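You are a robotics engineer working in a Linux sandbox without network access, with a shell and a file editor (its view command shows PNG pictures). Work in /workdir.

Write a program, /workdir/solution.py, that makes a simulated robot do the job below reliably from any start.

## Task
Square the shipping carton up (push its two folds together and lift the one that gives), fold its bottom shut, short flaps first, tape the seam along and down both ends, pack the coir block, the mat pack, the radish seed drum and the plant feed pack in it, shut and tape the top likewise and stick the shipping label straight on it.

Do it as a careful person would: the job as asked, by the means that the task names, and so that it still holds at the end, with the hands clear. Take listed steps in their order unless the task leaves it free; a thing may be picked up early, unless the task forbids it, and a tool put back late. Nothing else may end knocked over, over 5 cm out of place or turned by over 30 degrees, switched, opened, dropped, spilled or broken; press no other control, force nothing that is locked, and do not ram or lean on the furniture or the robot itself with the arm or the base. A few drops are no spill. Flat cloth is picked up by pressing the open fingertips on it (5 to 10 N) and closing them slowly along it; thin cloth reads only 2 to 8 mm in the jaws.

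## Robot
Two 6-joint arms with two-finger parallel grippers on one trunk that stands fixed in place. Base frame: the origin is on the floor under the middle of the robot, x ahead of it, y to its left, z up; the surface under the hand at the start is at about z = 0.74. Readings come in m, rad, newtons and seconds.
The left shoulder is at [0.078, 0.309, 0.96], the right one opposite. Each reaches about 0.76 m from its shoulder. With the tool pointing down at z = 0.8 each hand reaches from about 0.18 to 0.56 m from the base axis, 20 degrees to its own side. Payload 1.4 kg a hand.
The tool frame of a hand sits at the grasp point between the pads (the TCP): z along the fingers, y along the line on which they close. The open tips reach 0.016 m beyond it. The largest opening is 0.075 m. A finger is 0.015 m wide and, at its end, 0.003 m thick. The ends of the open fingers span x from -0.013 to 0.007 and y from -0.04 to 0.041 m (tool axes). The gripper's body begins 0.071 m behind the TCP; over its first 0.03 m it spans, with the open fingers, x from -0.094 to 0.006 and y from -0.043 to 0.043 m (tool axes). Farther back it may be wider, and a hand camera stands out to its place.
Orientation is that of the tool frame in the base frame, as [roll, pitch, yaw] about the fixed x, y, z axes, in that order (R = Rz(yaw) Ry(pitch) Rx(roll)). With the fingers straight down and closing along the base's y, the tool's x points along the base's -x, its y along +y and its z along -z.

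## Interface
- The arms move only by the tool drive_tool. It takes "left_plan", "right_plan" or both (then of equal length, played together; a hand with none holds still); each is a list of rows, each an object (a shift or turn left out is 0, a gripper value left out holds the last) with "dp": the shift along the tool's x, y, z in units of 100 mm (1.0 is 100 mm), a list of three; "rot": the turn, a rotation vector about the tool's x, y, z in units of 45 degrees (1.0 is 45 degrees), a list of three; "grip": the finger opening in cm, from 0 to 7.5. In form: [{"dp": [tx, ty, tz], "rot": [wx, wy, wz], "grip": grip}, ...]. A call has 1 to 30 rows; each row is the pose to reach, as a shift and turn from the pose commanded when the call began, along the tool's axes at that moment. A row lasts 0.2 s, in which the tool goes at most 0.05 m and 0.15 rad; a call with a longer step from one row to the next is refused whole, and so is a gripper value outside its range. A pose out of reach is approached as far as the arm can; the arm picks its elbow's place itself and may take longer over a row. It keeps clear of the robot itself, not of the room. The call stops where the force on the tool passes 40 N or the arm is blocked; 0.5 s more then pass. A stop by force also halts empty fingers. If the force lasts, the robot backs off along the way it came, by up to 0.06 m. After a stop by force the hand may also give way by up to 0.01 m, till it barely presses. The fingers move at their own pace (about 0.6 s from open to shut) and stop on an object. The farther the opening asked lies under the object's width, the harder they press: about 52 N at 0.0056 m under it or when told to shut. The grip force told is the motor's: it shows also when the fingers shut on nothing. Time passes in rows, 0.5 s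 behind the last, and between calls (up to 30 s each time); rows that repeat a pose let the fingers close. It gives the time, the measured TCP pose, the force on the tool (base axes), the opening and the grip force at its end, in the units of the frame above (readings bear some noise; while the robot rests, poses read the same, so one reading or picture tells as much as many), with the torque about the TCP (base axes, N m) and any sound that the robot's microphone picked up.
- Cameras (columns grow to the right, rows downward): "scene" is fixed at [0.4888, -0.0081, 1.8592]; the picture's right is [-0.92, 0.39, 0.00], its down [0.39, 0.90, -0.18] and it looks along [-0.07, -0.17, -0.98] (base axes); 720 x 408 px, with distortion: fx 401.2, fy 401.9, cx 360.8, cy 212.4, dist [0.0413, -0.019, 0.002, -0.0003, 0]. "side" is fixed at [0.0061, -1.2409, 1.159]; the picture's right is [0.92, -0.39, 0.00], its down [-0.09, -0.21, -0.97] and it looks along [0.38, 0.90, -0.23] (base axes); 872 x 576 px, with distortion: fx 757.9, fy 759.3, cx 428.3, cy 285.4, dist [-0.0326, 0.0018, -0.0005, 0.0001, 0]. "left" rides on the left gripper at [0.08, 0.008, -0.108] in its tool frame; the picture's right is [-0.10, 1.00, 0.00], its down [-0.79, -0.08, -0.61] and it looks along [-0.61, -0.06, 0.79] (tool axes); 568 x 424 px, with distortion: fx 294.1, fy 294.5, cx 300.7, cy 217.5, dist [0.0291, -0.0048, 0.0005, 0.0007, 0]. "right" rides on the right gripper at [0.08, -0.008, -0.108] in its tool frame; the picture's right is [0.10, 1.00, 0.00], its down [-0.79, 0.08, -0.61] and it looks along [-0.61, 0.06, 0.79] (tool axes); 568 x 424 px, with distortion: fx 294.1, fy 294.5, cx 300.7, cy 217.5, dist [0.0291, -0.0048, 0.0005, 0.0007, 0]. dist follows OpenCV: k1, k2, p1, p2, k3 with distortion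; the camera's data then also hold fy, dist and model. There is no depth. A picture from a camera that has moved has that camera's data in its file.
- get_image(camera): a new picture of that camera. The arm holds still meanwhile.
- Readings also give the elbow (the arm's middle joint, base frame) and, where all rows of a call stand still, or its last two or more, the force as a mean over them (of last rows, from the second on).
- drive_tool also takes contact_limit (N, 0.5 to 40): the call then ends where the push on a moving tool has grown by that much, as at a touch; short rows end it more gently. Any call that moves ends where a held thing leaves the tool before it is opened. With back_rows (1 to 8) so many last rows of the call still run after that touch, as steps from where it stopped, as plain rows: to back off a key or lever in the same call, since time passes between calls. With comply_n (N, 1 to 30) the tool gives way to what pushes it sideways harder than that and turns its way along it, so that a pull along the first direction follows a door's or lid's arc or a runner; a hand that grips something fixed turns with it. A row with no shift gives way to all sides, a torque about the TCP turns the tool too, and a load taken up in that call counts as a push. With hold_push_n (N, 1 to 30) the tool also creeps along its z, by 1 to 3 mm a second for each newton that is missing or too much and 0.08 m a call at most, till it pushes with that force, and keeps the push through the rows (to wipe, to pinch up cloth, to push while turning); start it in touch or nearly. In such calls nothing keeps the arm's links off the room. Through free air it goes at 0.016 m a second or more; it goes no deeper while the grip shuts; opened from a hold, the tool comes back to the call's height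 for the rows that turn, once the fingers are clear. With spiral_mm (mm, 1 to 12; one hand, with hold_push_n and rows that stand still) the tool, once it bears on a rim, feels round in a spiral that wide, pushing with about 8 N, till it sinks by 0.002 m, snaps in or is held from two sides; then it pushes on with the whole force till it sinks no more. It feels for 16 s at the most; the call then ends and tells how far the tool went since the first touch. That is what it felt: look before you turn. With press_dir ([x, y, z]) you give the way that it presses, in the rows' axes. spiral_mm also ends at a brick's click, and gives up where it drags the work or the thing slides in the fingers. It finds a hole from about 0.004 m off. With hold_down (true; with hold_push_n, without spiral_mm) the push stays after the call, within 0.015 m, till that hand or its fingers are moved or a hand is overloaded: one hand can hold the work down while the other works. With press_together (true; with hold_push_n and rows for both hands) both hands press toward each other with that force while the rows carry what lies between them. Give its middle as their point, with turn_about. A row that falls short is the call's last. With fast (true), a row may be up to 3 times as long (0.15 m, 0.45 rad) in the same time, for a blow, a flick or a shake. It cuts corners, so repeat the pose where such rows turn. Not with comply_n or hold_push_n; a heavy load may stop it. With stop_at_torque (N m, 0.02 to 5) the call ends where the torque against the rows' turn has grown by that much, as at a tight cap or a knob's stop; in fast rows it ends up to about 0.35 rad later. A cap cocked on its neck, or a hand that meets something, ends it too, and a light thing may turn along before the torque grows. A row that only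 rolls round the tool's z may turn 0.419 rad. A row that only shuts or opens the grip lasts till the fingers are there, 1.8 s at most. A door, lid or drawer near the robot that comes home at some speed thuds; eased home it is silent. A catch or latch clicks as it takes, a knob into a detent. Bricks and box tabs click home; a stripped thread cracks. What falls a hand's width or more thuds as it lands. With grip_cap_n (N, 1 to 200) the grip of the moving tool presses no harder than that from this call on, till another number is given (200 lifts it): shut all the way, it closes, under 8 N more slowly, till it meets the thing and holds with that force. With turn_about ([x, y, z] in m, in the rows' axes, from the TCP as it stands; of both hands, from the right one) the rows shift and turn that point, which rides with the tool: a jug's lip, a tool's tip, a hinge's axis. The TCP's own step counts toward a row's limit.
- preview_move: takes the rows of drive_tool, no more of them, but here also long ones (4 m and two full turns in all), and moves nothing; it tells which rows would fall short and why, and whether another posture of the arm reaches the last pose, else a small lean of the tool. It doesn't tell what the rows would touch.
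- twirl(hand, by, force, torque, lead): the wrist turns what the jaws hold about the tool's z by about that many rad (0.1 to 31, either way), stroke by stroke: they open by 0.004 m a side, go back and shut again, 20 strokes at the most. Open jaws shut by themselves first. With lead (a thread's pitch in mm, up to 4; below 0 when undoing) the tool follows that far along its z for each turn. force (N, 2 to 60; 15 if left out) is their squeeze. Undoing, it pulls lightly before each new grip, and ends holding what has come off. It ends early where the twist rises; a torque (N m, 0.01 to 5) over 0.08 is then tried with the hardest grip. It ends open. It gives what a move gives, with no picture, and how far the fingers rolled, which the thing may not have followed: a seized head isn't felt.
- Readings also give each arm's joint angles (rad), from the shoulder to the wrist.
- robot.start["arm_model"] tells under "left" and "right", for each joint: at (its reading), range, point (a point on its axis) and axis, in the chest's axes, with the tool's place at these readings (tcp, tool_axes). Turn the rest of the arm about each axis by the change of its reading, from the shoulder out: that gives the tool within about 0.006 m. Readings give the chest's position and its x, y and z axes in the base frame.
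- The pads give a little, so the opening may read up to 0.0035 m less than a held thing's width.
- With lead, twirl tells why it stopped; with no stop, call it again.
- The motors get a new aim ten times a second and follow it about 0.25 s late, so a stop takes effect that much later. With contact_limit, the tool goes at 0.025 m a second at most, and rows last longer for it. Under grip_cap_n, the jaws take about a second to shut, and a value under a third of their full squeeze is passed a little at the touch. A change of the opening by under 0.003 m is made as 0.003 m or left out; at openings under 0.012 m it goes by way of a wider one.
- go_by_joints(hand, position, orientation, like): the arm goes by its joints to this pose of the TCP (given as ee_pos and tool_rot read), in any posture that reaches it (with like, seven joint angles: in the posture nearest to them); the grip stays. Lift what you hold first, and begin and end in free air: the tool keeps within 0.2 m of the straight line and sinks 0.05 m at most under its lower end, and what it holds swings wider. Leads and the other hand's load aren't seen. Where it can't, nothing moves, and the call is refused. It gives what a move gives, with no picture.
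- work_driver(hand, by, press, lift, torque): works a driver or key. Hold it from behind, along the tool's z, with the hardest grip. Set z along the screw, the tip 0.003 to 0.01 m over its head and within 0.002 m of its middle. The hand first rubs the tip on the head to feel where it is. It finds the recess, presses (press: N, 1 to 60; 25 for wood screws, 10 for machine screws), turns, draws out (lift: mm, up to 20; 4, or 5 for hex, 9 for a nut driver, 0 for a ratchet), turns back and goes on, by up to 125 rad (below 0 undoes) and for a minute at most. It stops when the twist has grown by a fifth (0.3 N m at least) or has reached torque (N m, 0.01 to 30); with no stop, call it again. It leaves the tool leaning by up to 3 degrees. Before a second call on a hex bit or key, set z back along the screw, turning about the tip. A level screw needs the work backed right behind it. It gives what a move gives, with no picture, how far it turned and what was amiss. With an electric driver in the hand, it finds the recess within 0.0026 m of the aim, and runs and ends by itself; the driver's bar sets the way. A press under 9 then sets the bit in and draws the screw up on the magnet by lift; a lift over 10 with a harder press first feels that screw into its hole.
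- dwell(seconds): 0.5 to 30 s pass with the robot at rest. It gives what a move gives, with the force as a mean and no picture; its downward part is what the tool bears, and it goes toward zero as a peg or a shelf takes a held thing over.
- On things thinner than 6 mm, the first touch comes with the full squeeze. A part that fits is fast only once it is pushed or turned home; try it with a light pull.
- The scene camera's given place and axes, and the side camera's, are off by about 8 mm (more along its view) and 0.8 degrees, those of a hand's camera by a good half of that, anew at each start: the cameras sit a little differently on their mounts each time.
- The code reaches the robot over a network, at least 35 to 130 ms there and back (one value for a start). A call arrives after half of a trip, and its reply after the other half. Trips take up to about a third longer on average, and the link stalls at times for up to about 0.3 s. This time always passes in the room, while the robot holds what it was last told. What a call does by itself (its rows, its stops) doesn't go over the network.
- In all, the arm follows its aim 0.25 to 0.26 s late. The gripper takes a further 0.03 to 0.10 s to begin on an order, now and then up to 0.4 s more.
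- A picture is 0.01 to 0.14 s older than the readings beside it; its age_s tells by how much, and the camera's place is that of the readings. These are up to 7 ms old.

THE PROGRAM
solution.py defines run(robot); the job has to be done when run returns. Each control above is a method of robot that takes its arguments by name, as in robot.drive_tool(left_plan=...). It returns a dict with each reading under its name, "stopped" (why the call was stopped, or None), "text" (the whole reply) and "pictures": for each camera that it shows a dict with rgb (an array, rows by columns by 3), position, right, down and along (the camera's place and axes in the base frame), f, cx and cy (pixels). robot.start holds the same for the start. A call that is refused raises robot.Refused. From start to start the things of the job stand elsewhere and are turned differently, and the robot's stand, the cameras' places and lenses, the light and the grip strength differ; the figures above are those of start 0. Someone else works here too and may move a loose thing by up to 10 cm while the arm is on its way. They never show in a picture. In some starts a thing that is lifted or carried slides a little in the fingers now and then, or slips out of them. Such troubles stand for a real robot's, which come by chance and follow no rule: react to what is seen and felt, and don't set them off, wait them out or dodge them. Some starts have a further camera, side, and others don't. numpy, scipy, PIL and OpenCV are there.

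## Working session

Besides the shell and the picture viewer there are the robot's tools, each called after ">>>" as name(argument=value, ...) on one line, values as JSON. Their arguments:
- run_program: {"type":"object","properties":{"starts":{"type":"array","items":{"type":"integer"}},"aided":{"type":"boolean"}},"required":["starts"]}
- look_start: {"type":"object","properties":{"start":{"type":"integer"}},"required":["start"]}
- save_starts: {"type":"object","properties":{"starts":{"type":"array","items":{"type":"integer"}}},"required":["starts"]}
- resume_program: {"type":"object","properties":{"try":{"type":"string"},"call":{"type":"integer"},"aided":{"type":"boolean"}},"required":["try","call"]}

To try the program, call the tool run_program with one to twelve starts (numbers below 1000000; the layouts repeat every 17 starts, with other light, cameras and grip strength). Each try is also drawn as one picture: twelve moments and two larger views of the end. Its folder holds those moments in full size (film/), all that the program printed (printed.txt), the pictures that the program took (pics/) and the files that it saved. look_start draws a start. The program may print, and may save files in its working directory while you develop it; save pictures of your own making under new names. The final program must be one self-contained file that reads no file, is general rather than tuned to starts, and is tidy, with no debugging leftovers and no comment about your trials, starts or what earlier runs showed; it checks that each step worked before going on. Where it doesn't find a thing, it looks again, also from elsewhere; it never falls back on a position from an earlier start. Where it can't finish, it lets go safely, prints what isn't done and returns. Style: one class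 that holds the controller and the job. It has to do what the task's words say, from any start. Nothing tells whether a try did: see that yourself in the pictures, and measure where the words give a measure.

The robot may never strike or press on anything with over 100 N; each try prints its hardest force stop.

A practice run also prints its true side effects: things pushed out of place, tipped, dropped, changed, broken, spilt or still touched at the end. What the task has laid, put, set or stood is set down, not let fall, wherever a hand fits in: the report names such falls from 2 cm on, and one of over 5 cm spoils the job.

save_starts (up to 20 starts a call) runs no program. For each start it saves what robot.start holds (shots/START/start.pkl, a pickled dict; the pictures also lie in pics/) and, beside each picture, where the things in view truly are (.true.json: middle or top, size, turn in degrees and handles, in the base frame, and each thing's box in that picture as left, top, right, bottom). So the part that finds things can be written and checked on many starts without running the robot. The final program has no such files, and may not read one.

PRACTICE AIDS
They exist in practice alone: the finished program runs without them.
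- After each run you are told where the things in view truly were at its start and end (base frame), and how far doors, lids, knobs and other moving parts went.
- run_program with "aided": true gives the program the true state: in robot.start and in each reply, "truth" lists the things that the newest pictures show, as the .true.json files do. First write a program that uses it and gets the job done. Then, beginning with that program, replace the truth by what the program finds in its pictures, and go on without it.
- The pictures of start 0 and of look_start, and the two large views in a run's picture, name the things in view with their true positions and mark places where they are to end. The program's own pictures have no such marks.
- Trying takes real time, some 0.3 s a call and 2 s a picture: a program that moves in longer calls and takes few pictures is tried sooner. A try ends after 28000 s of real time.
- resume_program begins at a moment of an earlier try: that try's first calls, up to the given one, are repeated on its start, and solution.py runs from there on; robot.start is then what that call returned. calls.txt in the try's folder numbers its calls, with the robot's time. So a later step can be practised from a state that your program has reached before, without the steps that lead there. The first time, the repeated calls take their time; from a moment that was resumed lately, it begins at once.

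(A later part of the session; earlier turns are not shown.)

View /workdir/v/a.png

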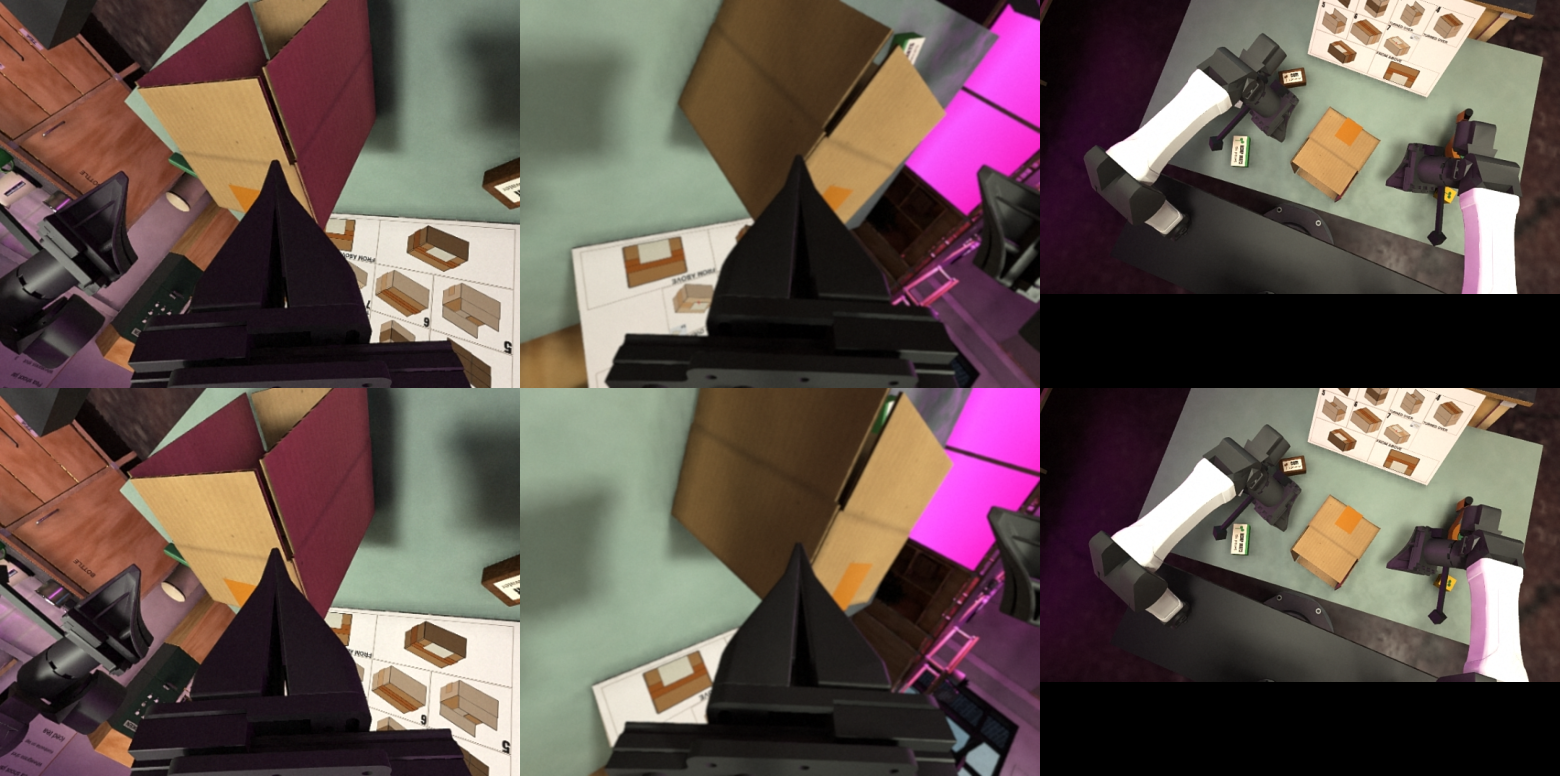

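```bash
cd /workdir && ls runs/113_start164 | head -30 | tr '\n' ' '; ls runs/*/view*.pk | wc -l; ls -d runs/*/ | wc -l; cat dev.py | head -80; cat > /tmp/c.py <<'EOF'
import sys; sys.path.insert(0,'/workdir')
from off import *
import off; off.QUIET=False
r='116_start186'
st,_=pickle.load(open('/tmp/s186.pk','rb')); s=Packer.__new__(Packer); vars(s).update(st)
s.things['radish seed drum'].p[:2]=(0.41,0.42); s.things['plant feed pack'].p[:2]=(0.44,-0.375)
s.taped={-1}
F=rot(Z,-17); R=F@np.column_stack([Z,-X,-Y])
print(np.linalg.det(R))
c=Record(kind='carton',angle=89,flaps={(w,-1):90 for w in WALLS}|{(w,1):0 for w in WALLS},p=vec(0.43,-0.03,0.85),R=R)
ims=[]
for names in (('504_left','506_right','507_scene'),('519_left','521_right','522_scene')):
    V=[pv(s,r,n) for n in names]
    f=s.fit_carton(V,c,(24,14,8,5,3)); print(s.tell_carton(f),f.count)
    boxes=solid(f)
    for v in V:
        which,local,normal=outline(v,boxes); px=project(v,spots(boxes,which,local)); o,fall=find_steps(v,px,normal,3)
        op=sample(v.open,px)>.5
        im=v.rgb.copy(); dots(im,px[op&(fall>.18)],(0,255,0),2); dots(im,px[op&(fall<=.18)],(0,128,255),2); ims.append(im)
mont(ims,3,520)
EOF
export OMP_NUM_THREADS=1; python3 /tmp/c.py | tail -12
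```

```text
calls.txt film film.png log.txt mark_100.pk mark_121.pk mark_142.pk mark_160.pk mark_182.pk mark_200.pk mark_218.pk mark_258.pk mark_281.pk mark_308.pk mark_332.pk mark_355.pk mark_434.pk mark_456.pk mark_478.pk mark_500.pk mark_526.pk mark_552.pk mark_578.pk mark_604.pk mark_630.pk mark_654.pk mark_677.pk mark_759.pk mark_79.pk mark_792.pk 37061
319


# ======== DEV ========
import pickle, time, traceback, zlib
LOG = None
def log(*a):
    global LOG
    if LOG is None: LOG = open('log.txt', 'w')
    if not QUIET: print(*[np.round(x, 3).tolist() if isinstance(x, (np.ndarray, float, tuple, list)) else x for x in a], file=LOG, flush=True)
QUIET = []
mm = lambda v: ','.join(str(int(round(x * 1000))) for x in v)
NAMES = {'gun': 'green tape gun', 'feeder': 'label feeder', 'carton': 'shipping carton'}
class Spy:
    def __init__(s, robot): s.r = robot; s.n = 0; s.T = {}; s.start = robot.start; s.Refused = robot.Refused; s.now = {}; s.fake = type(robot).__name__ == 'Fake'; s.take(robot.start)
    def take(s, r):
        s.now = {t['name'].replace('shipping carton ', ''): t | {'n': s.n} for t in r.get('truth') or []}; s.T.update(s.now)
    def __getattr__(s, k):
        def f(**kw):
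            s.n += 1; r = getattr(s.r, k)(**kw); s.take(r); return r
        return f
def true_thing(T, k):
    t = T.get(NAMES.get(k, k))
    if not t: return None
    R = rot(Z, t['yaw'] + 90 * (k in ('feeder', 'leaflet'))); p = vec(*t['centre'][:2], t['foot_top_z'][0])
    if k == 'carton': return Record(kind=k, angle=2, flaps={}, R=R, p=p + .006 * Z + 0.075 * R[:, 0])
    return Record(kind=k, size=GOODS.get(k), p=vec(*t['handles'][0]) if k == 'gun' else p - R @ vec(0.0965 * (k == 'leaflet'), 0, 0), R=R)
class Dev(Packer):
    def rehearse(s, *a):
        QUIET.append(1)
        try: return super().rehearse(*a)
        finally: QUIET.pop()
    def imagine(s, states):
        r = s.rehearsal; a = r.room, r.gap, r.apart; super().imagine(states); r.why = getattr(r, 'why', {})
        for k, x, y in zip('rga', a, (r.room, r.gap, r.apart)):
            if y < x: r.why[k] = ''.join(h[0] for h in states) + next(' %s:%d' % (f.name, f.lineno) for f in traceback.extract_stack()[::-1] if f.name not in ('imagine', 'move', 'play', 'travel', 'go', 'shift', 'lift_off'))
    def imagine_carton(s):
        r = s.rehearsal; a = r.gap; super().imagine_carton(); r.why = getattr(r, 'why', {})
        if r.gap < a: r.why['c'] = round(r.gap, 3).item(), int(r.carton.angle), mm(r.carton.p)
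    def send(s, paths, options):
        try: super().send(paths, options)
        except Trouble: s.tell(paths); raise
    def play(s, states, **o):
        if not s.rehearsal: s.near(states)
        super().play(states, **o); s.rehearsal or s.tell(states)
    def near(s, states):
        B = {h: s.balls(h, np.array([r[0] for r in rows]), max(r[1] for r in rows)) for h, rows in states.items()}; o = {}
        for h, b in B.items():
            c, r = b[..., :3], b[..., 3]; blunt = b.shape[-2] - FINGER_BALLS - len(s.arms[h].held)
            o[h[0] + ':table'] = (c[..., 2] - r - s.table_z)[:, :blunt].min()
            o[h[0] + ':body'] = min((box_distance(c[:, 5:], x) - r[:, 5:]).min() for x in ROBOT_BODY)
            o['arms'] = ball_gap(b, B.get(OTHER[h], s.balls(OTHER[h]))).min()
            for k, t in s.things.items():
                n = blunt - 12 if k in ('carton', 'gun') or norm(t.p - c[:, -1]).min() < 0.06 or k == 'feeder' and len(s.taped) == 2 else None
                o[h[0] + ':' + k[:4]] = min((box_distance(c[:, 5:n], x) - r[:, 5:n]).min() for x in solid(t)) + (k == 'carton')
        o = {k: round(v * 1000) for k, v in o.items() if v < 0.004}
        if o: log('NEAR', [f.name + ':%d' % f.lineno for f in traceback.extract_stack()[::-1] if f.name not in ('near', 'move', 'play', 'go', 'shift', 'lift_off', 'set_grip', 'settle', 'travel', 'grasp', 'release')][0], str(o))
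    def tell(s, paths):
        l = s.reading; o = ''
        for h in paths:
            a, b = s.pose(h), s.aim(h)
            o += f" {h[0].upper()} {mm(a.p)} e{mm(a.p - b.p)} r{norm(unspin(a.R @ b.R.T)) / DEG:.0f} F{mm(vec(*l[h + '_ft_force']) / 1000)} g{1000 * s.gap(h):.0f}"
            L = s.arms[h].load; t = L and s.robot.now.get(NAMES.get(L.thing.kind, L.thing.kind))
            if t:
                R = a.R @ L.R.T; p = a.p - R @ L.p
                o += f" [{mm((t['handles'][0] - p if L.thing.kind == 'gun' else t['centre'] - p - R[:, 2] * GOODS[L.thing.kind][2] / 2) @ R)} t{t['tilt']}" + (f" c{mm((t['centre'] - p) @ R)}]" if L.thing.kind == 'gun' else ']')
        log(f" {s.robot.n} {l['clock']:.0f}s{o}")
        for k, v in l.items():
            if not (k.startswith(('left_', 'right_', 'chest')) or k in ('text', 'clock', 'pictures', 'truth', 'arm_model') or 'joints allow' in k or 'stopped in' in k or 'stops so far' in k or v is None or v == 'rip'): log('    !', k, ':', str(v))
        s.box()
    def box(s):
        T = s.robot.T; f = lambda k: '%d' % T[k]['now'] if k in T else '.'
        o = ' '.join(e[0] + ':' + ','.join(f(f'{w} {e} flap') for w in ('left', 'right', 'front', 'back')) for e in ('bottom', 'top')) + ' w' + f('left wall' if 'left wall' in T else 'right wall')
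        b = T.get('shipping carton')
        if b: o += f" {b['centre']} y{b['yaw']:.0f} t{b['tilt']}"
        if T and o != getattr(s, '_o', None): log('      box', o)
        s._o = o
    def tell_spot(s, k, f, sure):
        t = true_thing(s.robot.T, k); o = f"{k[:4]} {f.score:.2f}/{f.seen:.1f}" + ' NO' * (not sure) + (' SIZE ' + mm(f.size) if k in GOODS and any(f.size != GOODS[k]) else '')
        per = 360 if k in ('gun', 'feeder') else 180 if k not in GOODS or GOODS[k][0] > GOODS[k][1] else 1e-3 if 'drum' in k else 90
        return o + ('' if not f.score else f" err {mm((f.p - t.p) @ t.R)} {wrap(heading(f.R[:, 0]) - heading(t.R[:, 0]), per):.0f}" if t else f" at {mm(f.p[:2])} {heading(f.R[:, 0]):.0f}")
0.9999999999999999
[ 0.42  -0.027  0.853] [[0.0, -0.97, -0.24], [0.0, 0.24, -0.97], [1.0, 0.0, 0.0]] angle 90 score 0.44 375
[ 0.419 -0.027  0.853] [[0.0, -0.97, -0.24], [0.0, 0.24, -0.97], [1.0, 0.0, 0.0]] angle 90 score 0.38 370
```

View /workdir/v/a.png

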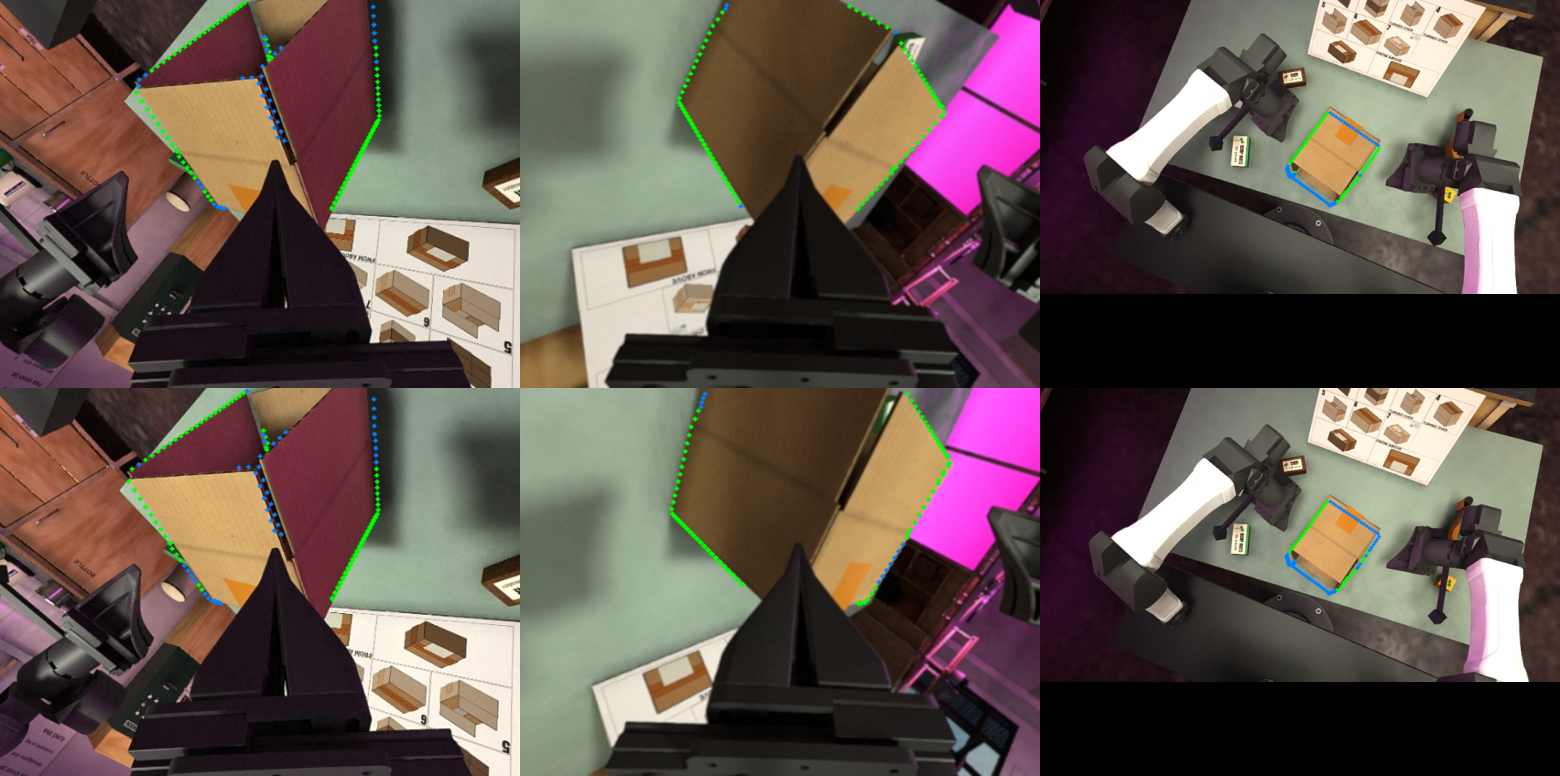

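```bash
cd /workdir && grep -h "calibrated" runs/1[01]*_start*/log.txt | awk '{print $2}' | sort -n | awk '{a[NR]=$1} END{for(i=1;i<=12;i++)printf "%s ",a[i]; print "... median",a[int(NR/2)],NR}'; cat > /tmp/c.py <<'EOF'
import sys; sys.path.insert(0,'/workdir')
from off import *
import off; off.QUIET=False
st,V=pickle.load(open('/tmp/s186.pk','rb')); s=Packer.__new__(Packer); vars(s).update(st)
f=s.things['carton']; print(f.p,heading(f.R[:,0]),s.table_z)
for h in SIDE: print(h,s.arms[h].error[:6]/DEG,s.arms[h].error[6:9]*1000,s.arms[h].error[9:12]/DEG,s.arms[h].error[12])
for k,m in s.mounts.items(): print(k,m[:3]*1000,m[3:]/DEG)
boxes=placed(list(carton_plates(f).values()),f.p,f.R); ims=[]
for v in V:
    which,local,normal=outline(v,boxes); px=project(v,spots(boxes,which,local)); o,fall=find_steps(v,px,normal,3)
    op=sample(v.open,px)>.5; g=op&(fall>.2)&(abs(o)<1.5)
    im=v.rgb.copy(); dots(im,px[g],(0,255,0),2); dots(im,px[op&~g],(0,128,255),2); ims.append(text(im,f'{v.camera} {g.sum()}/{op.sum()}'))
mont(ims,6,300)
EOF
export OMP_NUM_THREADS=1; python3 /tmp/c.py | tail -12
```

```text
0.787 0.797 0.798 0.801 0.807 0.808 0.815 0.816 0.818 0.819 0.82 0.82 ... median 0.859 108
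[ 0.37  -0.021  0.749] -92.9000486068357 0.7426730751544893
left [ 0.     0.918  0.146  0.162  0.916 -1.374] [-0.487 -2.414 -2.547] [-0.319 -1.299 -0.   ] 0.0
right [ 0.053  0.178  0.679  0.349 -0.375  1.248] [ 5.046 -1.584  1.864] [-0.551 -1.065  0.019] 0.0
left [-0.052  1.162  5.446] [-0.834 -0.029  0.056]
right [ 0.181  6.289 10.143] [-0.147  0.049  0.086]
scene [ 0.463  2.65  11.765] [-0.506 -0.084  0.413]
```

View /workdir/v/a.png

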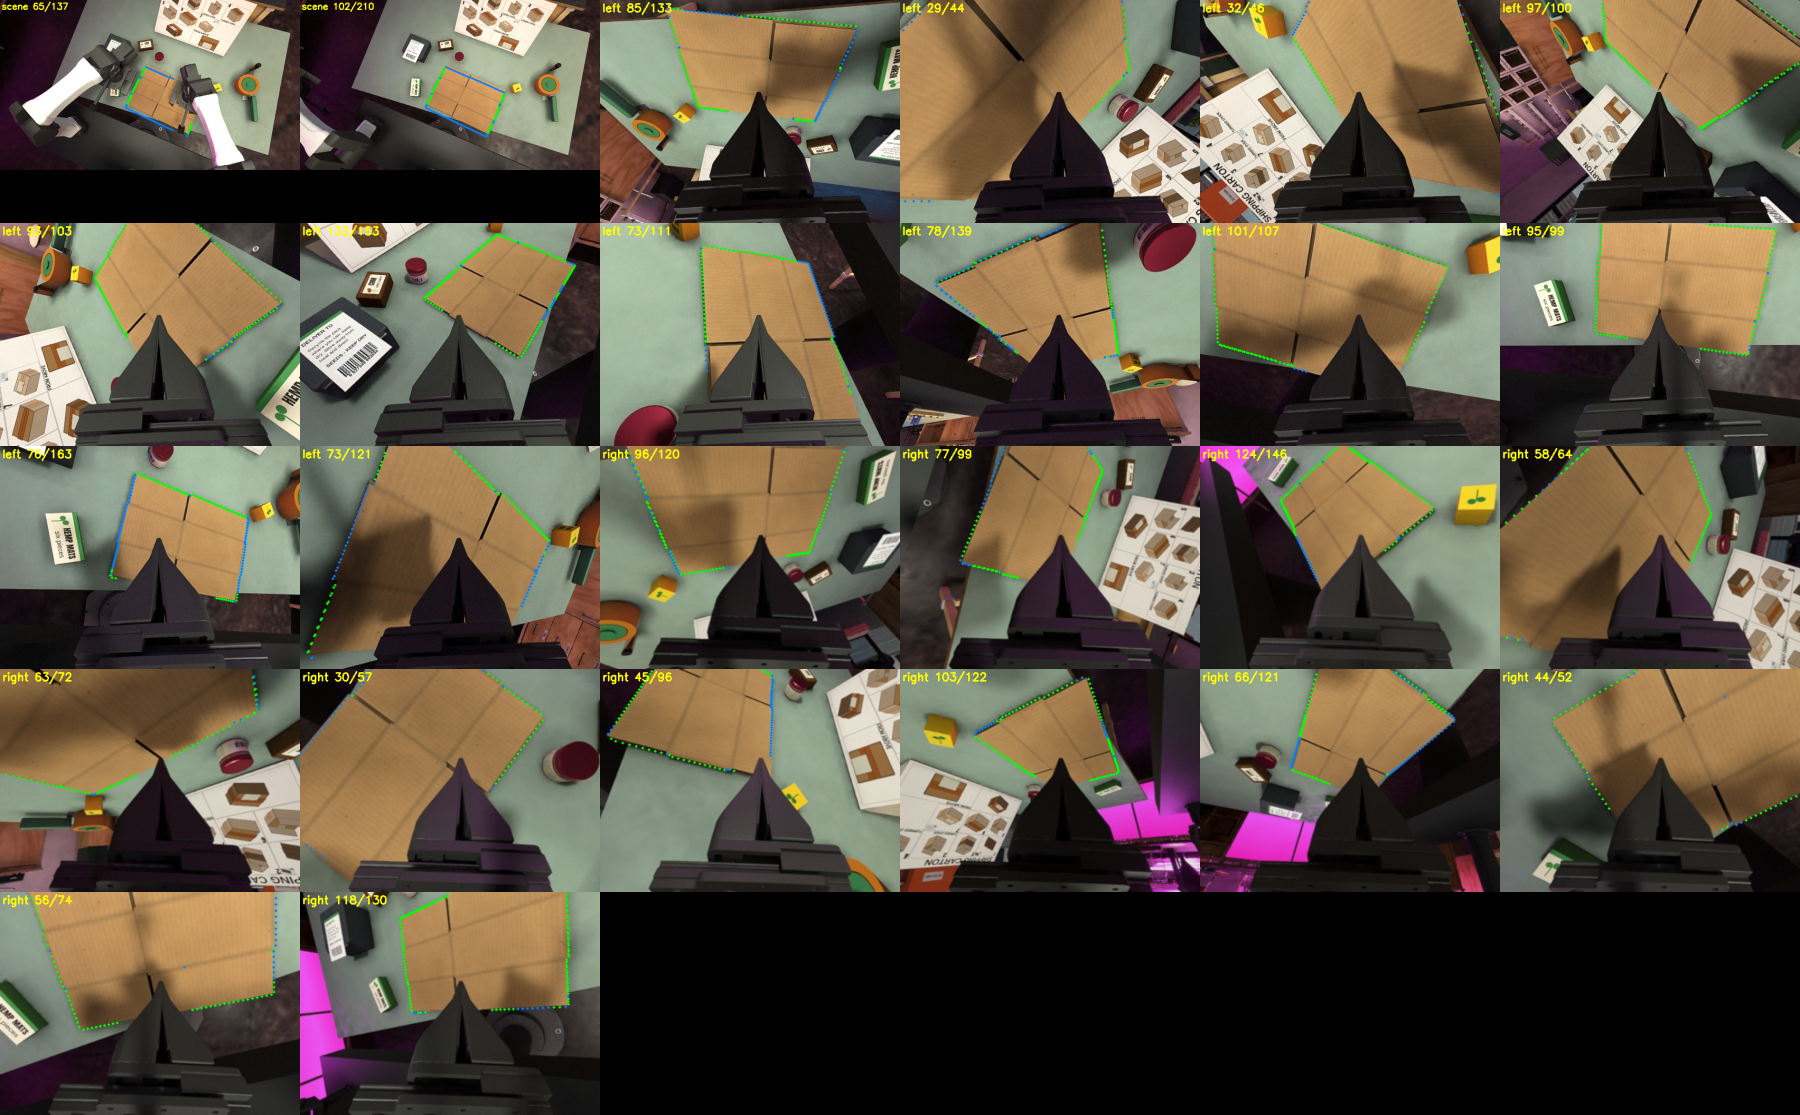

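```bash
cd /workdir && grep -n "def true_forward" -A14 src/00_geometry.py; cat > /tmp/c.py <<'EOF'
import sys; sys.path.insert(0,'/workdir')
from off import *
import off; off.QUIET=True
orig=off.find_steps; ims=[]
def fs(view,pixels,normal,reach):
    o,f=orig(view,pixels,normal,reach)
    if view.camera=='scene' and view.open.mean()>OP[0]:
        g=f>.2; up_=normal[:,1]<-.7; dn=normal[:,1]>.7
        print(reach,'far',(g&up_).sum(),np.round(np.percentile(o[g&up_],[10,50,90]),1) if (g&up_).any() else '', 'near',(g&dn).sum(),np.round(np.percentile(o[g&dn],[10,50,90]),1) if (g&dn).any() else '')
        im=cv2.resize(view.rgb,None,fx=3,fy=3); dots(im,pixels*3+1,(0,128,255),1); dots(im,(pixels+o[:,None]*normal)[g]*3+1,(0,255,0),2); ims.append(im[440:1020,860:1530])
    return o,f
off.find_steps=fs
s=shot(186); OP=[s.first_view.open.mean()+.01]
replay_survey(186,'116_start186')
mont([ims[0],ims[3],ims[7]],3,560)
EOF
export OMP_NUM_THREADS=1; python3 /tmp/c.py | tail -22
```

```text
182:def true_forward(q, hand, error):
183-    """Tool pose of an arm whose readings are off by error: joint zeros (6), shift (3), turn (3) and its fading."""
184-    p, R = forward(q + error[:6], hand)
185-    tilt, foot = spin(error[9:12]), arm_foot(hand)
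186-    return foot + reading_shift(q, hand, error) + (p - foot) @ tilt.T, tilt @ R
187-
188-
189-def true_inverse(p, R, hand, error):
190-    tilt, foot, shift = spin(error[9:12]), arm_foot(hand), error[6:9]
191-    for _ in range(6):
192-        q, room = inverse(foot + (p - foot - shift) @ tilt, tilt.T @ R, hand)
193-        q, before = q - error[:6], shift
194-        shift = reading_shift(q, hand, error)
195-        if np.all(np.abs(shift - before) < 2e-4):
196-            break
10 far 43 [0.3 0.7 0.9] near 50 [0.6 0.8 1.9]
10 far 43 [3.3 3.6 3.7] near 50 [-3.5 -3.3 -2.2]
10 far 43 [2.  2.2 2.3] near 50 [-2.3 -2.1 -0.8]
10 far 43 [1.  1.2 1.4] near 50 [-1.2 -1.   0.1]
10 far 43 [0.3 0.6 0.8] near 50 [-0.7 -0.5  0.5]
6 far 43 [-0.2  0.1  0.3] near 50 [-0.6 -0.4  0.8]
4 far 43 [-0.4 -0.1  0. ] near 50 [-0.6 -0.4  0.8]
3 far 43 [-0.4 -0.1 -0. ] near 50 [-0.7 -0.4  0.8]
10 far 0  near 2 [-10.6 -10.5 -10.3]
10 far 0  near 0 
10 far 0  near 0 
10 far 0  near 0 
10 far 0  near 0 
6 far 0  near 0 
4 far 0  near 0 
3 far 0  near 0 
fit 0.7798987144526685 0.7426730751544893
```

View /workdir/v/a.png

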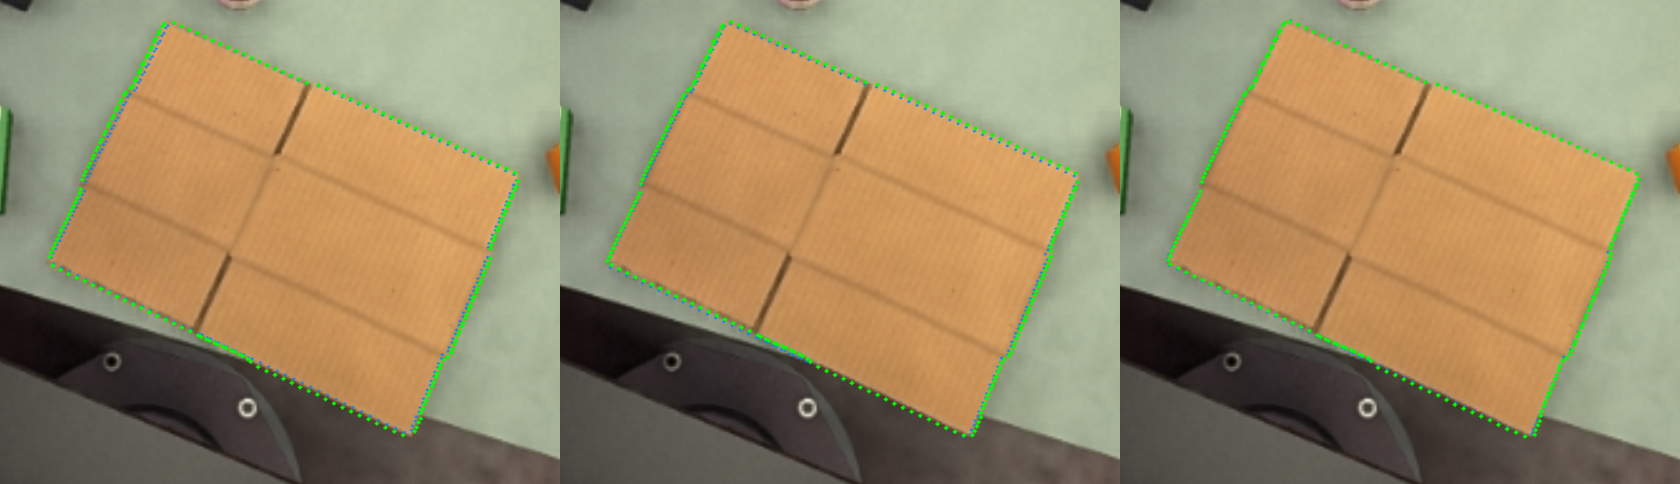

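```bash
cd /workdir && python3 - <<'EOF'
import glob,re,json
rows=[]
for f in sorted(glob.glob('/workdir/runs/1[01]*_start*/log.txt')):
    L=[l for l in open(f) if 'spot leaf' in l]
    if L: rows.append((int(re.findall(r'start(\d+)',f)[0]),' | '.join(re.sub(r'.*spot leaf','',l.strip()) for l in L[1:])))
for n,l in sorted(rows,key=lambda r:r[1])[:22]: print(n%17,n,l[:150])
print('...')
for n,l in rows:
    m=re.findall(r'err (-?\d+),(-?\d+),(-?\d+) (-?\d+)',l)
    if m and max(map(lambda x:abs(int(x)),m[-1]))>25: print('ERR',n%17,n,l[:150])
P=[]
for d in sorted(glob.glob('/workdir/shots/*')):
    T={t['name']:t for f in glob.glob(d+'/pics/*.true.json') for t in json.load(open(f))['things']}
    if 'leaflet' in T: P.append((*T['leaflet']['centre'][:2],T['leaflet']['yaw']))
import numpy as np; P=np.array(P); print(len(P),len(glob.glob('/workdir/shots/*')),P.min(0),P.max(0))
print(sorted(set(re.findall(r'at (-?\d+,-?\d+ -?\d+)',' '.join(l for n,l in rows))))[:12])
EOF
grep -n "def inside_table" -A6 src/*.py; grep -n "leaflet" src/[3-8]*.py | cut -c1-170
```

```text
4 72  0.58/1.0 err -10,-2,0 -0
2 138  0.63/0.4 err -1,2,4 1
8 110  0.64/0.6 at 566,284 29
4 89  0.69/0.8 at 724,-351 -14
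4 89  0.69/0.8 at 725,-350 -13
12 131  0.70/0.5 err 2,1,-4 1
4 123  0.72/0.6 at 731,-353 -13
4 106  0.72/0.9 at 714,-348 -14
11 113  0.73/0.5 at 761,-302 -9
9 94  0.74/0.6 err 4,3,1 1
2 87  0.74/0.8 err -16,2,5 1
1 154  0.75/0.6 at 794,55 13
0 170  0.75/0.7 at 715,-218 -2
12 97  0.75/0.9 err -36,0,2 1
2 121  0.75/1.0 err 1,-10,0 0
0 85  0.77/0.6 at 714,-210 -2
10 61  0.77/0.6 err 4,-3,3 0
8 76  0.77/0.6 err 5,0,0 -1
16 84  0.77/0.9 at 695,-22 1
13 132  0.77/0.9 err 7,-1,2 -0
0 119  0.78/0.6 at 718,-210 -2
8 59  0.78/0.7 at 566,284 29
...
ERR 8 93  0.83/1.0 err -31,1,-1 -1
ERR 12 97  0.75/0.9 err -36,0,2 1
src/30_control.py:237:    def inside_table(self, points, margins=0.0):
src/30_control.py-238-        return (TABLE / 2 + margins - np.abs((points - self.table.p) @ self.table.R)[..., :2]).min(-1)
src/30_control.py-239-
src/30_control.py-240-    def balls(self, hand, q=None, grip=None):
src/30_control.py-241-        """Balls that fill an arm and what it holds; those of the fingers and of the held thing come last."""
src/30_control.py-242-        arm = self.arms[hand]
src/30_control.py-243-        local = link_balls(hand, self.gap(hand) if grip is None else grip)
src/30_control.py:213:                      *[box_distance(points, box).min() for box in ROBOT_BODY + solid(self.things["feeder"]) + solid(self.things["leaflet"])])
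src/50_find.py:11:            on_table = self.inside_table(p, (0.02, 0.2)) > 0 if self.table and name not in ("table", "leaflet") else p[:, 0] > 0
src/50_find.py:16:                          allowed, range(-60, 61, 8) if name in ("table", "leaflet") else range(0, 360, 15))
src/50_find.py:21:        found.sure = found.score > SURE[name] + 0.06 * bool(leeway) and found.seen > (0.2 if name in ("table", "leaflet") else 0.7)Traceback (most recent call last):
  File "<stdin>", line 15, in <module>
    return umr_minimum(a, axis, None, out, keepdims, initial, where)
ValueError: zero-size array to reduction operation minimum which has no identity
```

```bash
cd /workdir && cat > /tmp/c.py <<'EOF'
import sys; sys.path.insert(0,'/workdir')
from off import *
import off; off.QUIET=False
st,V=pickle.load(open('/tmp/s182.pk','rb')); s=Packer.__new__(Packer); vars(s).update(st)
del s.things['leaflet']
for views in (V[:2],V):
  for lim in (0,0.45):
    t=time.time(); b=search(views,LOOKS['leaflet'],s.table_z,lambda p:p[:,0]>lim,range(-60,61,8)); print(len(views),lim,s.tell_spot('leaf',b,0),round(time.time()-t,1))
ims=[]
for name,pose in (('gun',[0.4,-0.498,0.776,7]),('radish seed drum',[0.505,-0.348,0.747,0])):
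  pose=np.array([pose])
  for v in V:
    sc=[likeness([v],[l],pose) for l in LOOKS[name]]
    if min(x[1][0] for x in sc)>.8:
        print(name[:4],v.camera,[round(float(x[0][0]),2) for x in sc],[np.round(np.median(sample(v.tints,project(v,pose[0,:3]+pts@rot(Z,pose[0,3]).T)),0),2).tolist() for c,pts in LOOKS[name]] if 0 else ' '.join(str(np.round(np.median(sample(v.tints,project(v,pose[0,:3]+pts@rot(Z,pose[0,3]).T)),0),2)) for c,pts in LOOKS[name]))
        if name=='gun': ims.append(v.rgb)
mont(ims[:6],3,520)
EOF
export OMP_NUM_THREADS=1; python3 /tmp/c.py | tail -32
```

```text
2 0 leaf [0.246 0.268 0.747] -61 score 0.62 seen 0.58 0 0.1
2 0.45 leaf [ 0.714 -0.097  0.747] 2 score 0.61 seen 0.41 0 0.1
26 0 leaf [ 0.711 -0.104  0.747] 5 score 0.69 seen 0.68 0 1.3
26 0.45 leaf [ 0.711 -0.104  0.747] 5 score 0.69 seen 0.68 0 1.3
gun scene [0.75, 0.38, 0.5] [-0.34 -0.16 -0.11] [ 0.02 -0.06 -0.08] [0.15 0.04 0.03]
gun scene [0.76, 0.38, 0.52] [-0.34 -0.17 -0.12] [ 0.02 -0.06 -0.08] [0.15 0.05 0.03]
gun left [0.81, 0.72, 0.8] [-1.15 -0.18 -0.07] [-0.46 -0.32 -0.33] [ 0.15  0.39 -0.64]
radi scene [0.13, 0.97] [0.16 0.25 0.21] [-0.2   0.14  0.01]
radi scene [0.18, 0.98] [0.17 0.27 0.21] [-0.21  0.15  0.  ]
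radi left [1.02, 0.6] [-0.34  1.35  0.49] [-0.32  0.48  0.05]
radi left [0.92, 0.79] [-0.5   1.37  0.47] [-0.39  0.36  0.01]
radi left [0.95, 0.47] [-0.21  1.05  0.3 ] [-0.38  0.83  0.12]
radi left [0.89, 0.44] [-0.17  1.19  0.37] [-0.28  0.82  0.16]
radi right [0.97, 0.8] [-0.53  1.25  0.45] [-0.28  0.15  0.02]
radi right [0.85, 0.82] [-0.51  1.27  0.42] [-0.2   0.14  0.03]
```

View /workdir/v/a.png

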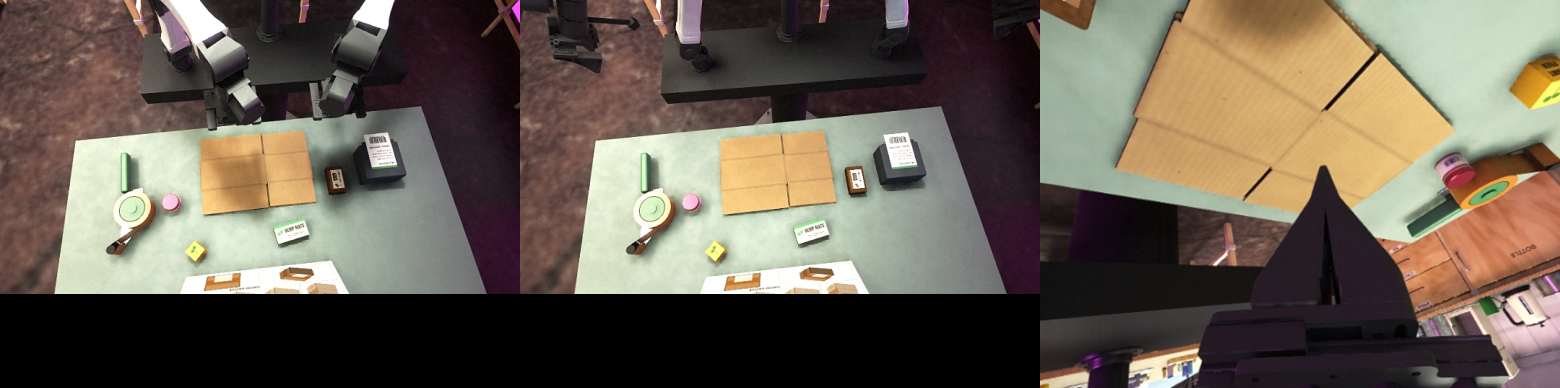

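```bash
cd /workdir && cat ed.py | head -20; python3 - <<'EOF'
import sys; sys.path.insert(0,'/workdir')
from ed import *
sub('''        self.mounts = {camera: np.zeros(6) for camera in ("left", "right", "scene")}
''','''        self.mounts, self.calibration = {camera: np.zeros(6) for camera in ("left", "right", "scene")}, np.zeros(44)
''')
sub('''            self.mounts = dict(zip(self.mounts, x[26:44].reshape(3, 6)))
''','''            self.mounts, self.calibration = dict(zip(self.mounts, x[26:44].reshape(3, 6))), x[:44]
''')
sub('''        x = np.zeros(len(spread))
        for reach in (80, 60, 40, 25, 12, 6, 4, 3):''','''        x = np.r_[self.calibration, np.zeros(4)]
        for reach in (80, 60, 40, 25, 12, 6, 4, 3):''')
sub('''reach if view.camera in SIDE else min(reach, 10))''','''reach if view.camera in SIDE else min(reach, 14))''')
sub('''        known = self.things.get(name)
        others = [box for other, thing in (self.things''','''        known, large = self.things.get(name), name in ("table", "leaflet")
        others = [box for other, thing in (self.things''')
sub('''            on_table = self.inside_table(p, (0.02, 0.2)) > 0 if self.table and name not in ("table", "leaflet") else p[:, 0] > 0
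''','''            on_table = self.inside_table(p, (0.02, 0.2)) > 0 if self.table and not large else p[:, 0] > 0.4 * large
''')
sub('''range(-60, 61, 8) if name in ("table", "leaflet") else''','''range(-60, 61, 8) if large else''')
sub('''found.seen > (0.2 if name in ("table", "leaflet") else 0.7)''','''found.seen > (0.2 if large else 0.7)''')
sub('''    def spot_best(self, name, *sets, **options):
        return any(self.spot(name, views, **options).sure for views in sets)
''','''    def spot_best(self, name, *sets, **options):
        """Tries one set of pictures after the other, since glare or shade may spoil any of them. Gives the first sure match, else the first."""
        matches = (self.spot(name, views, **options) for views in sets if views)
        first = next(matches)
        return first if first.sure else next((found for found in matches if found.sure), first)
''')
sub('''            found = self.spot(name, views if self.mounts["scene"].any() else views[-1:])
''','''            found = self.spot_best(name, views if self.calibration.any() else views[-1:], views[1:][-1:])
''')
sub('''        missing = [name for name in LOOKS if name != "carton" and not self.spot_best(name, views[:2], views)]
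''','''        sets = {"leaflet": (views, views[:2])}
        missing = [name for name in LOOKS if name != "carton" and not self.spot_best(name, *sets.get(name, (views[:2], views))).sure]
''')
sub('''        elif not self.spot(name, views, 0.16).sure:''','''        elif not self.spot_best(name, views, views[:-1], reach=0.16).sure:''')
EOF
grep -n "spot_best\|self.spot(\|confirm(" src/*.py | cut -c1-190; cat src/70_tape.py | sed -n 1,75p
```

```text
import glob
def sub(old,new,n=1):
    F=[f for f in glob.glob('/workdir/src/*.py')+['/workdir/dev.py'] if old in open(f).read()]
    c=sum(open(f).read().count(old) for f in F)
    if c!=n: print('!!! MATCHES',c,old[:70]); return
    for f in F: t=open(f).read(); open(f,'w').write(t.replace(old,new))
def put(name,new):
    """replaces a whole def"""
    import re
    for f in glob.glob('/workdir/src/*.py'):
        t=open(f).read(); m=re.search(r'^( *)def '+name+r'\(.*\n((\1 .*)?\n)*',t,re.M)
        if m:
            old=m.group(0).rstrip('\n'); new=new.strip('\n')
            open(f,'w').write(t.replace(old,new) if new else t.replace(m.group(0),'')); return
    print('!!! NO DEF',name)
src/50_find.py:29:    def spot_best(self, name, *sets, **options):
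src/50_find.py:31:        matches = (self.spot(name, views, **options) for views in sets if views)
src/50_find.py:44:            found = self.spot_best(name, views if self.calibration.any() else views[-1:], views[1:][-1:])
src/50_find.py:73:            self.spot(name, views)
src/50_find.py:89:        missing = [name for name in LOOKS if name != "carton" and not self.spot_best(name, *sets.get(name, (views[:2], views))).sure]
src/50_find.py:199:                self.spot_best(name, views[-1:], near + views[-1:], reach=0.16, leeway=0.025)
src/50_find.py:204:    def confirm(self, name, *hands):
src/50_find.py:222:        elif not self.spot_best(name, views, views[:-1], reach=0.16).sure:
src/60_carton.py:20:        self.confirm("carton", *SIDE)
src/60_carton.py:72:        self.confirm("carton", *SIDE)
src/60_carton.py:142:        self.confirm("carton", hand)
src/60_carton.py:183:        self.confirm("carton", *SIDE)
src/60_carton.py:261:        self.confirm("carton", *SIDE)
src/60_carton.py:282:        self.confirm("carton", *SIDE)
src/60_carton.py:302:        self.confirm("carton", "left")
src/70_tape.py:9:        gun = self.confirm("gun", "right")
src/75_goods.py:40:        way = way._replace(p=way.p + self.confirm(name, hand).p - good.p)
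src/75_goods.py:140:        self.confirm(name, push.hand)
src/75_goods.py:224:        self.confirm("carton", hand)
src/78_label.py:64:        self.confirm("feeder", hand)

    # ------------------------------------------------------------ taping

    def take_gun(self, grasp, skew=0):
        def way_to(gun):
            return Way(gun.p + gun.R @ grasp.p, gun.R @ rot(Z, skew) @ grasp.R)

        self.travel(right=self.raised("right", way_to(self.things["gun"])._replace(grip=0.06), 0.06))
        gun = self.confirm("gun", "right")
        self.move(0.06, right=way_to(gun))
        self.grasp("right", "gun", grasp, 0.022)
        self.gun_home = self.gun_home or gun
        self.bear_gun(grasp)
        self.move(0.08, right=self.raised("right", way_to(gun), 0.05))

    def bear_gun(self, grasp):
        arm = self.arms["right"]
        arm.held = np.c_[(GUN_BALLS[:, :3] - grasp.p) @ grasp.R, GUN_BALLS[:, 3]]
        arm.weight, arm.weight_at, arm.contact = 4.6, (vec(0.11, 0.015, 0) - grasp.p) @ grasp.R, (ROLLER - grasp.p) @ grasp.R

    def plain_grasp(self, place):
        """A grasp of the gun's handle that serves where it lies and at a place. Closing askew, the pads turn the gun square."""
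        gun = self.things["gun"]
        tilt, flip, skew, along = grid(range(-20, 66, 5), (0, 180), range(-30, 31, 10), (0.015, -0.02))
        holds, turns = leaning(flip, tilt, flip), np.stack([gun.R @ rot(Z, skew), [place.R] * len(skew)], 1)
        p = vec(gun.p, place.p) + along[:, None, None] * vec(gun.R[:, 0], place.R[:, 0])
        best = self.rate("right", p, turns @ holds[:, None], 0.06, (tilt / 50) ** 2 + np.abs(skew) / 5 + 3 * (along < 0) + flip / 90,
                         ("table",), ("gun", "arm", *GOODS), [solid(gun)[1:], solid(place)[1:]], 0.012, 0.2)[0]
        return changed(best, place=place, hold=Way(along[best.index] * X, holds[best.index]), skew=skew[best.index])

    def plan_parking(self):
        """A place for the gun, clear of the work, where the hand can take it from the roller's side. It may lie there already.

        While the carton lies and needs much room, a place farther off will do for the time being.
        """
        gun = self.things["gun"]
        self.zones.pop("gun", None)
        x, y, yaw = grid(np.arange(0.1, 0.7, 0.02), np.arange(-0.8, -0.2, 0.02), range(-40, 120, 10))
        spots, turns = np.vstack([gun.p, np.c_[x, y, 0 * x + gun.p[2]]]), np.vstack([[gun.R], rot(Z, yaw)])

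        def plan(choice):
            grasp, some = choice
            q, room = true_inverse(spots[some] + turns[some] @ grasp.p, turns[some] @ grasp.R, "right", self.arms["right"].error)
            keep = np.flatnonzero((room > 0.06) & (q[:, 5] > -0.5))
            p, R = spots[keep], turns[keep]
            centres = p[:, None] + GUN_BALLS[:, :3] @ np.swapaxes(R, 1, 2)
            gap = np.min([self.free_room(centres, ("gun", *GOODS)), self.zone_gap(centres), self.zone_gap(centres - 0.02 * Z)], 0)
            gap = (gap - GUN_BALLS[:, 3]).min(1)
            crowd = sum((norm(centres - self.things[name].p) < 0.1).any(1) for name in GOODS if name in self.things)
            moves = 4 * (keep > 0) + 5.5 * (grasp is not WORKING_GRASP) + 3 * norm(p - gun.p + 0.1 * (R - gun.R)[..., 0])
            best = self.rate("right", (p + R @ grasp.p)[:, None], (R @ grasp.R)[:, None], 0.06,
                             6 * np.maximum(1 - gap / 0.025, 0) ** 2 + 0.3 * crowd + moves, ("table",), ("gun", "carton", "arm", *GOODS))[0]
            log('   park', grasp is WORKING_GRASP, keep[best.index] > 0, p[best.index], heading(R[best.index, :, 0]), gap[best.index], best.cost, best.room, best.gap)
            return changed(best, place=changed(gun, p=p[best.index], R=R[best.index]) if keep[best.index] else gun)

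        choices = [(WORKING_GRASP, slice(1)), (WORKING_GRASP, slice(None)), (Way(0.015 * X, leaning(0, 40, 0)), slice(None))]
        place = cheapest(plan, choices[:2 + ("squaring" in self.zones)], 5).place
        self.zones["gun"] = Record(boxes=solid(place), balls=vec(*[(*at.p + 0.03 * at.R[:, 0], 0.04) for at in (gun, place)]))
        return place

    def shift_gun(self, place):
        """Lays the gun down at a place or, if no one grasp will do for that, as nearly so as one will."""
        gun = self.things["gun"]
        stops = [changed(place, p=place.p + part * (gun.p - place.p), R=rot(Z, turn) @ place.R)
                 for turn, part in product(sorted(range(-165, 181, 15), key=abs), (0, 0.3, 0.6))]
        stops = [stop for stop in stops if min(self.free_room(stop.p + GUN_BALLS[:, :3] @ stop.R.T, ("gun",)) - GUN_BALLS[:, 3]) > 0.012]
        best = cheapest(self.plain_grasp, [place] + stops, 12)
        log('   shift gun', best.place is place, best.place.p, heading(best.place.R[:, 0]), best.hold.R[:, 2], best.skew, best.cost, best.room, best.gap)
        self.take_gun(best.hold, best.skew)
        self.put_down("right", best.place)

    def gun_at(self, point, lean, push=ZERO):
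        """The hand's pose that has the roller's axis at a point in the lid's axes and the handle leaning ahead."""
        lid = self.lid()
        R = lid.R @ rot(Y, -lean) @ np.column_stack([-Z, X, -Y]) @ WORKING_GRASP.R
```

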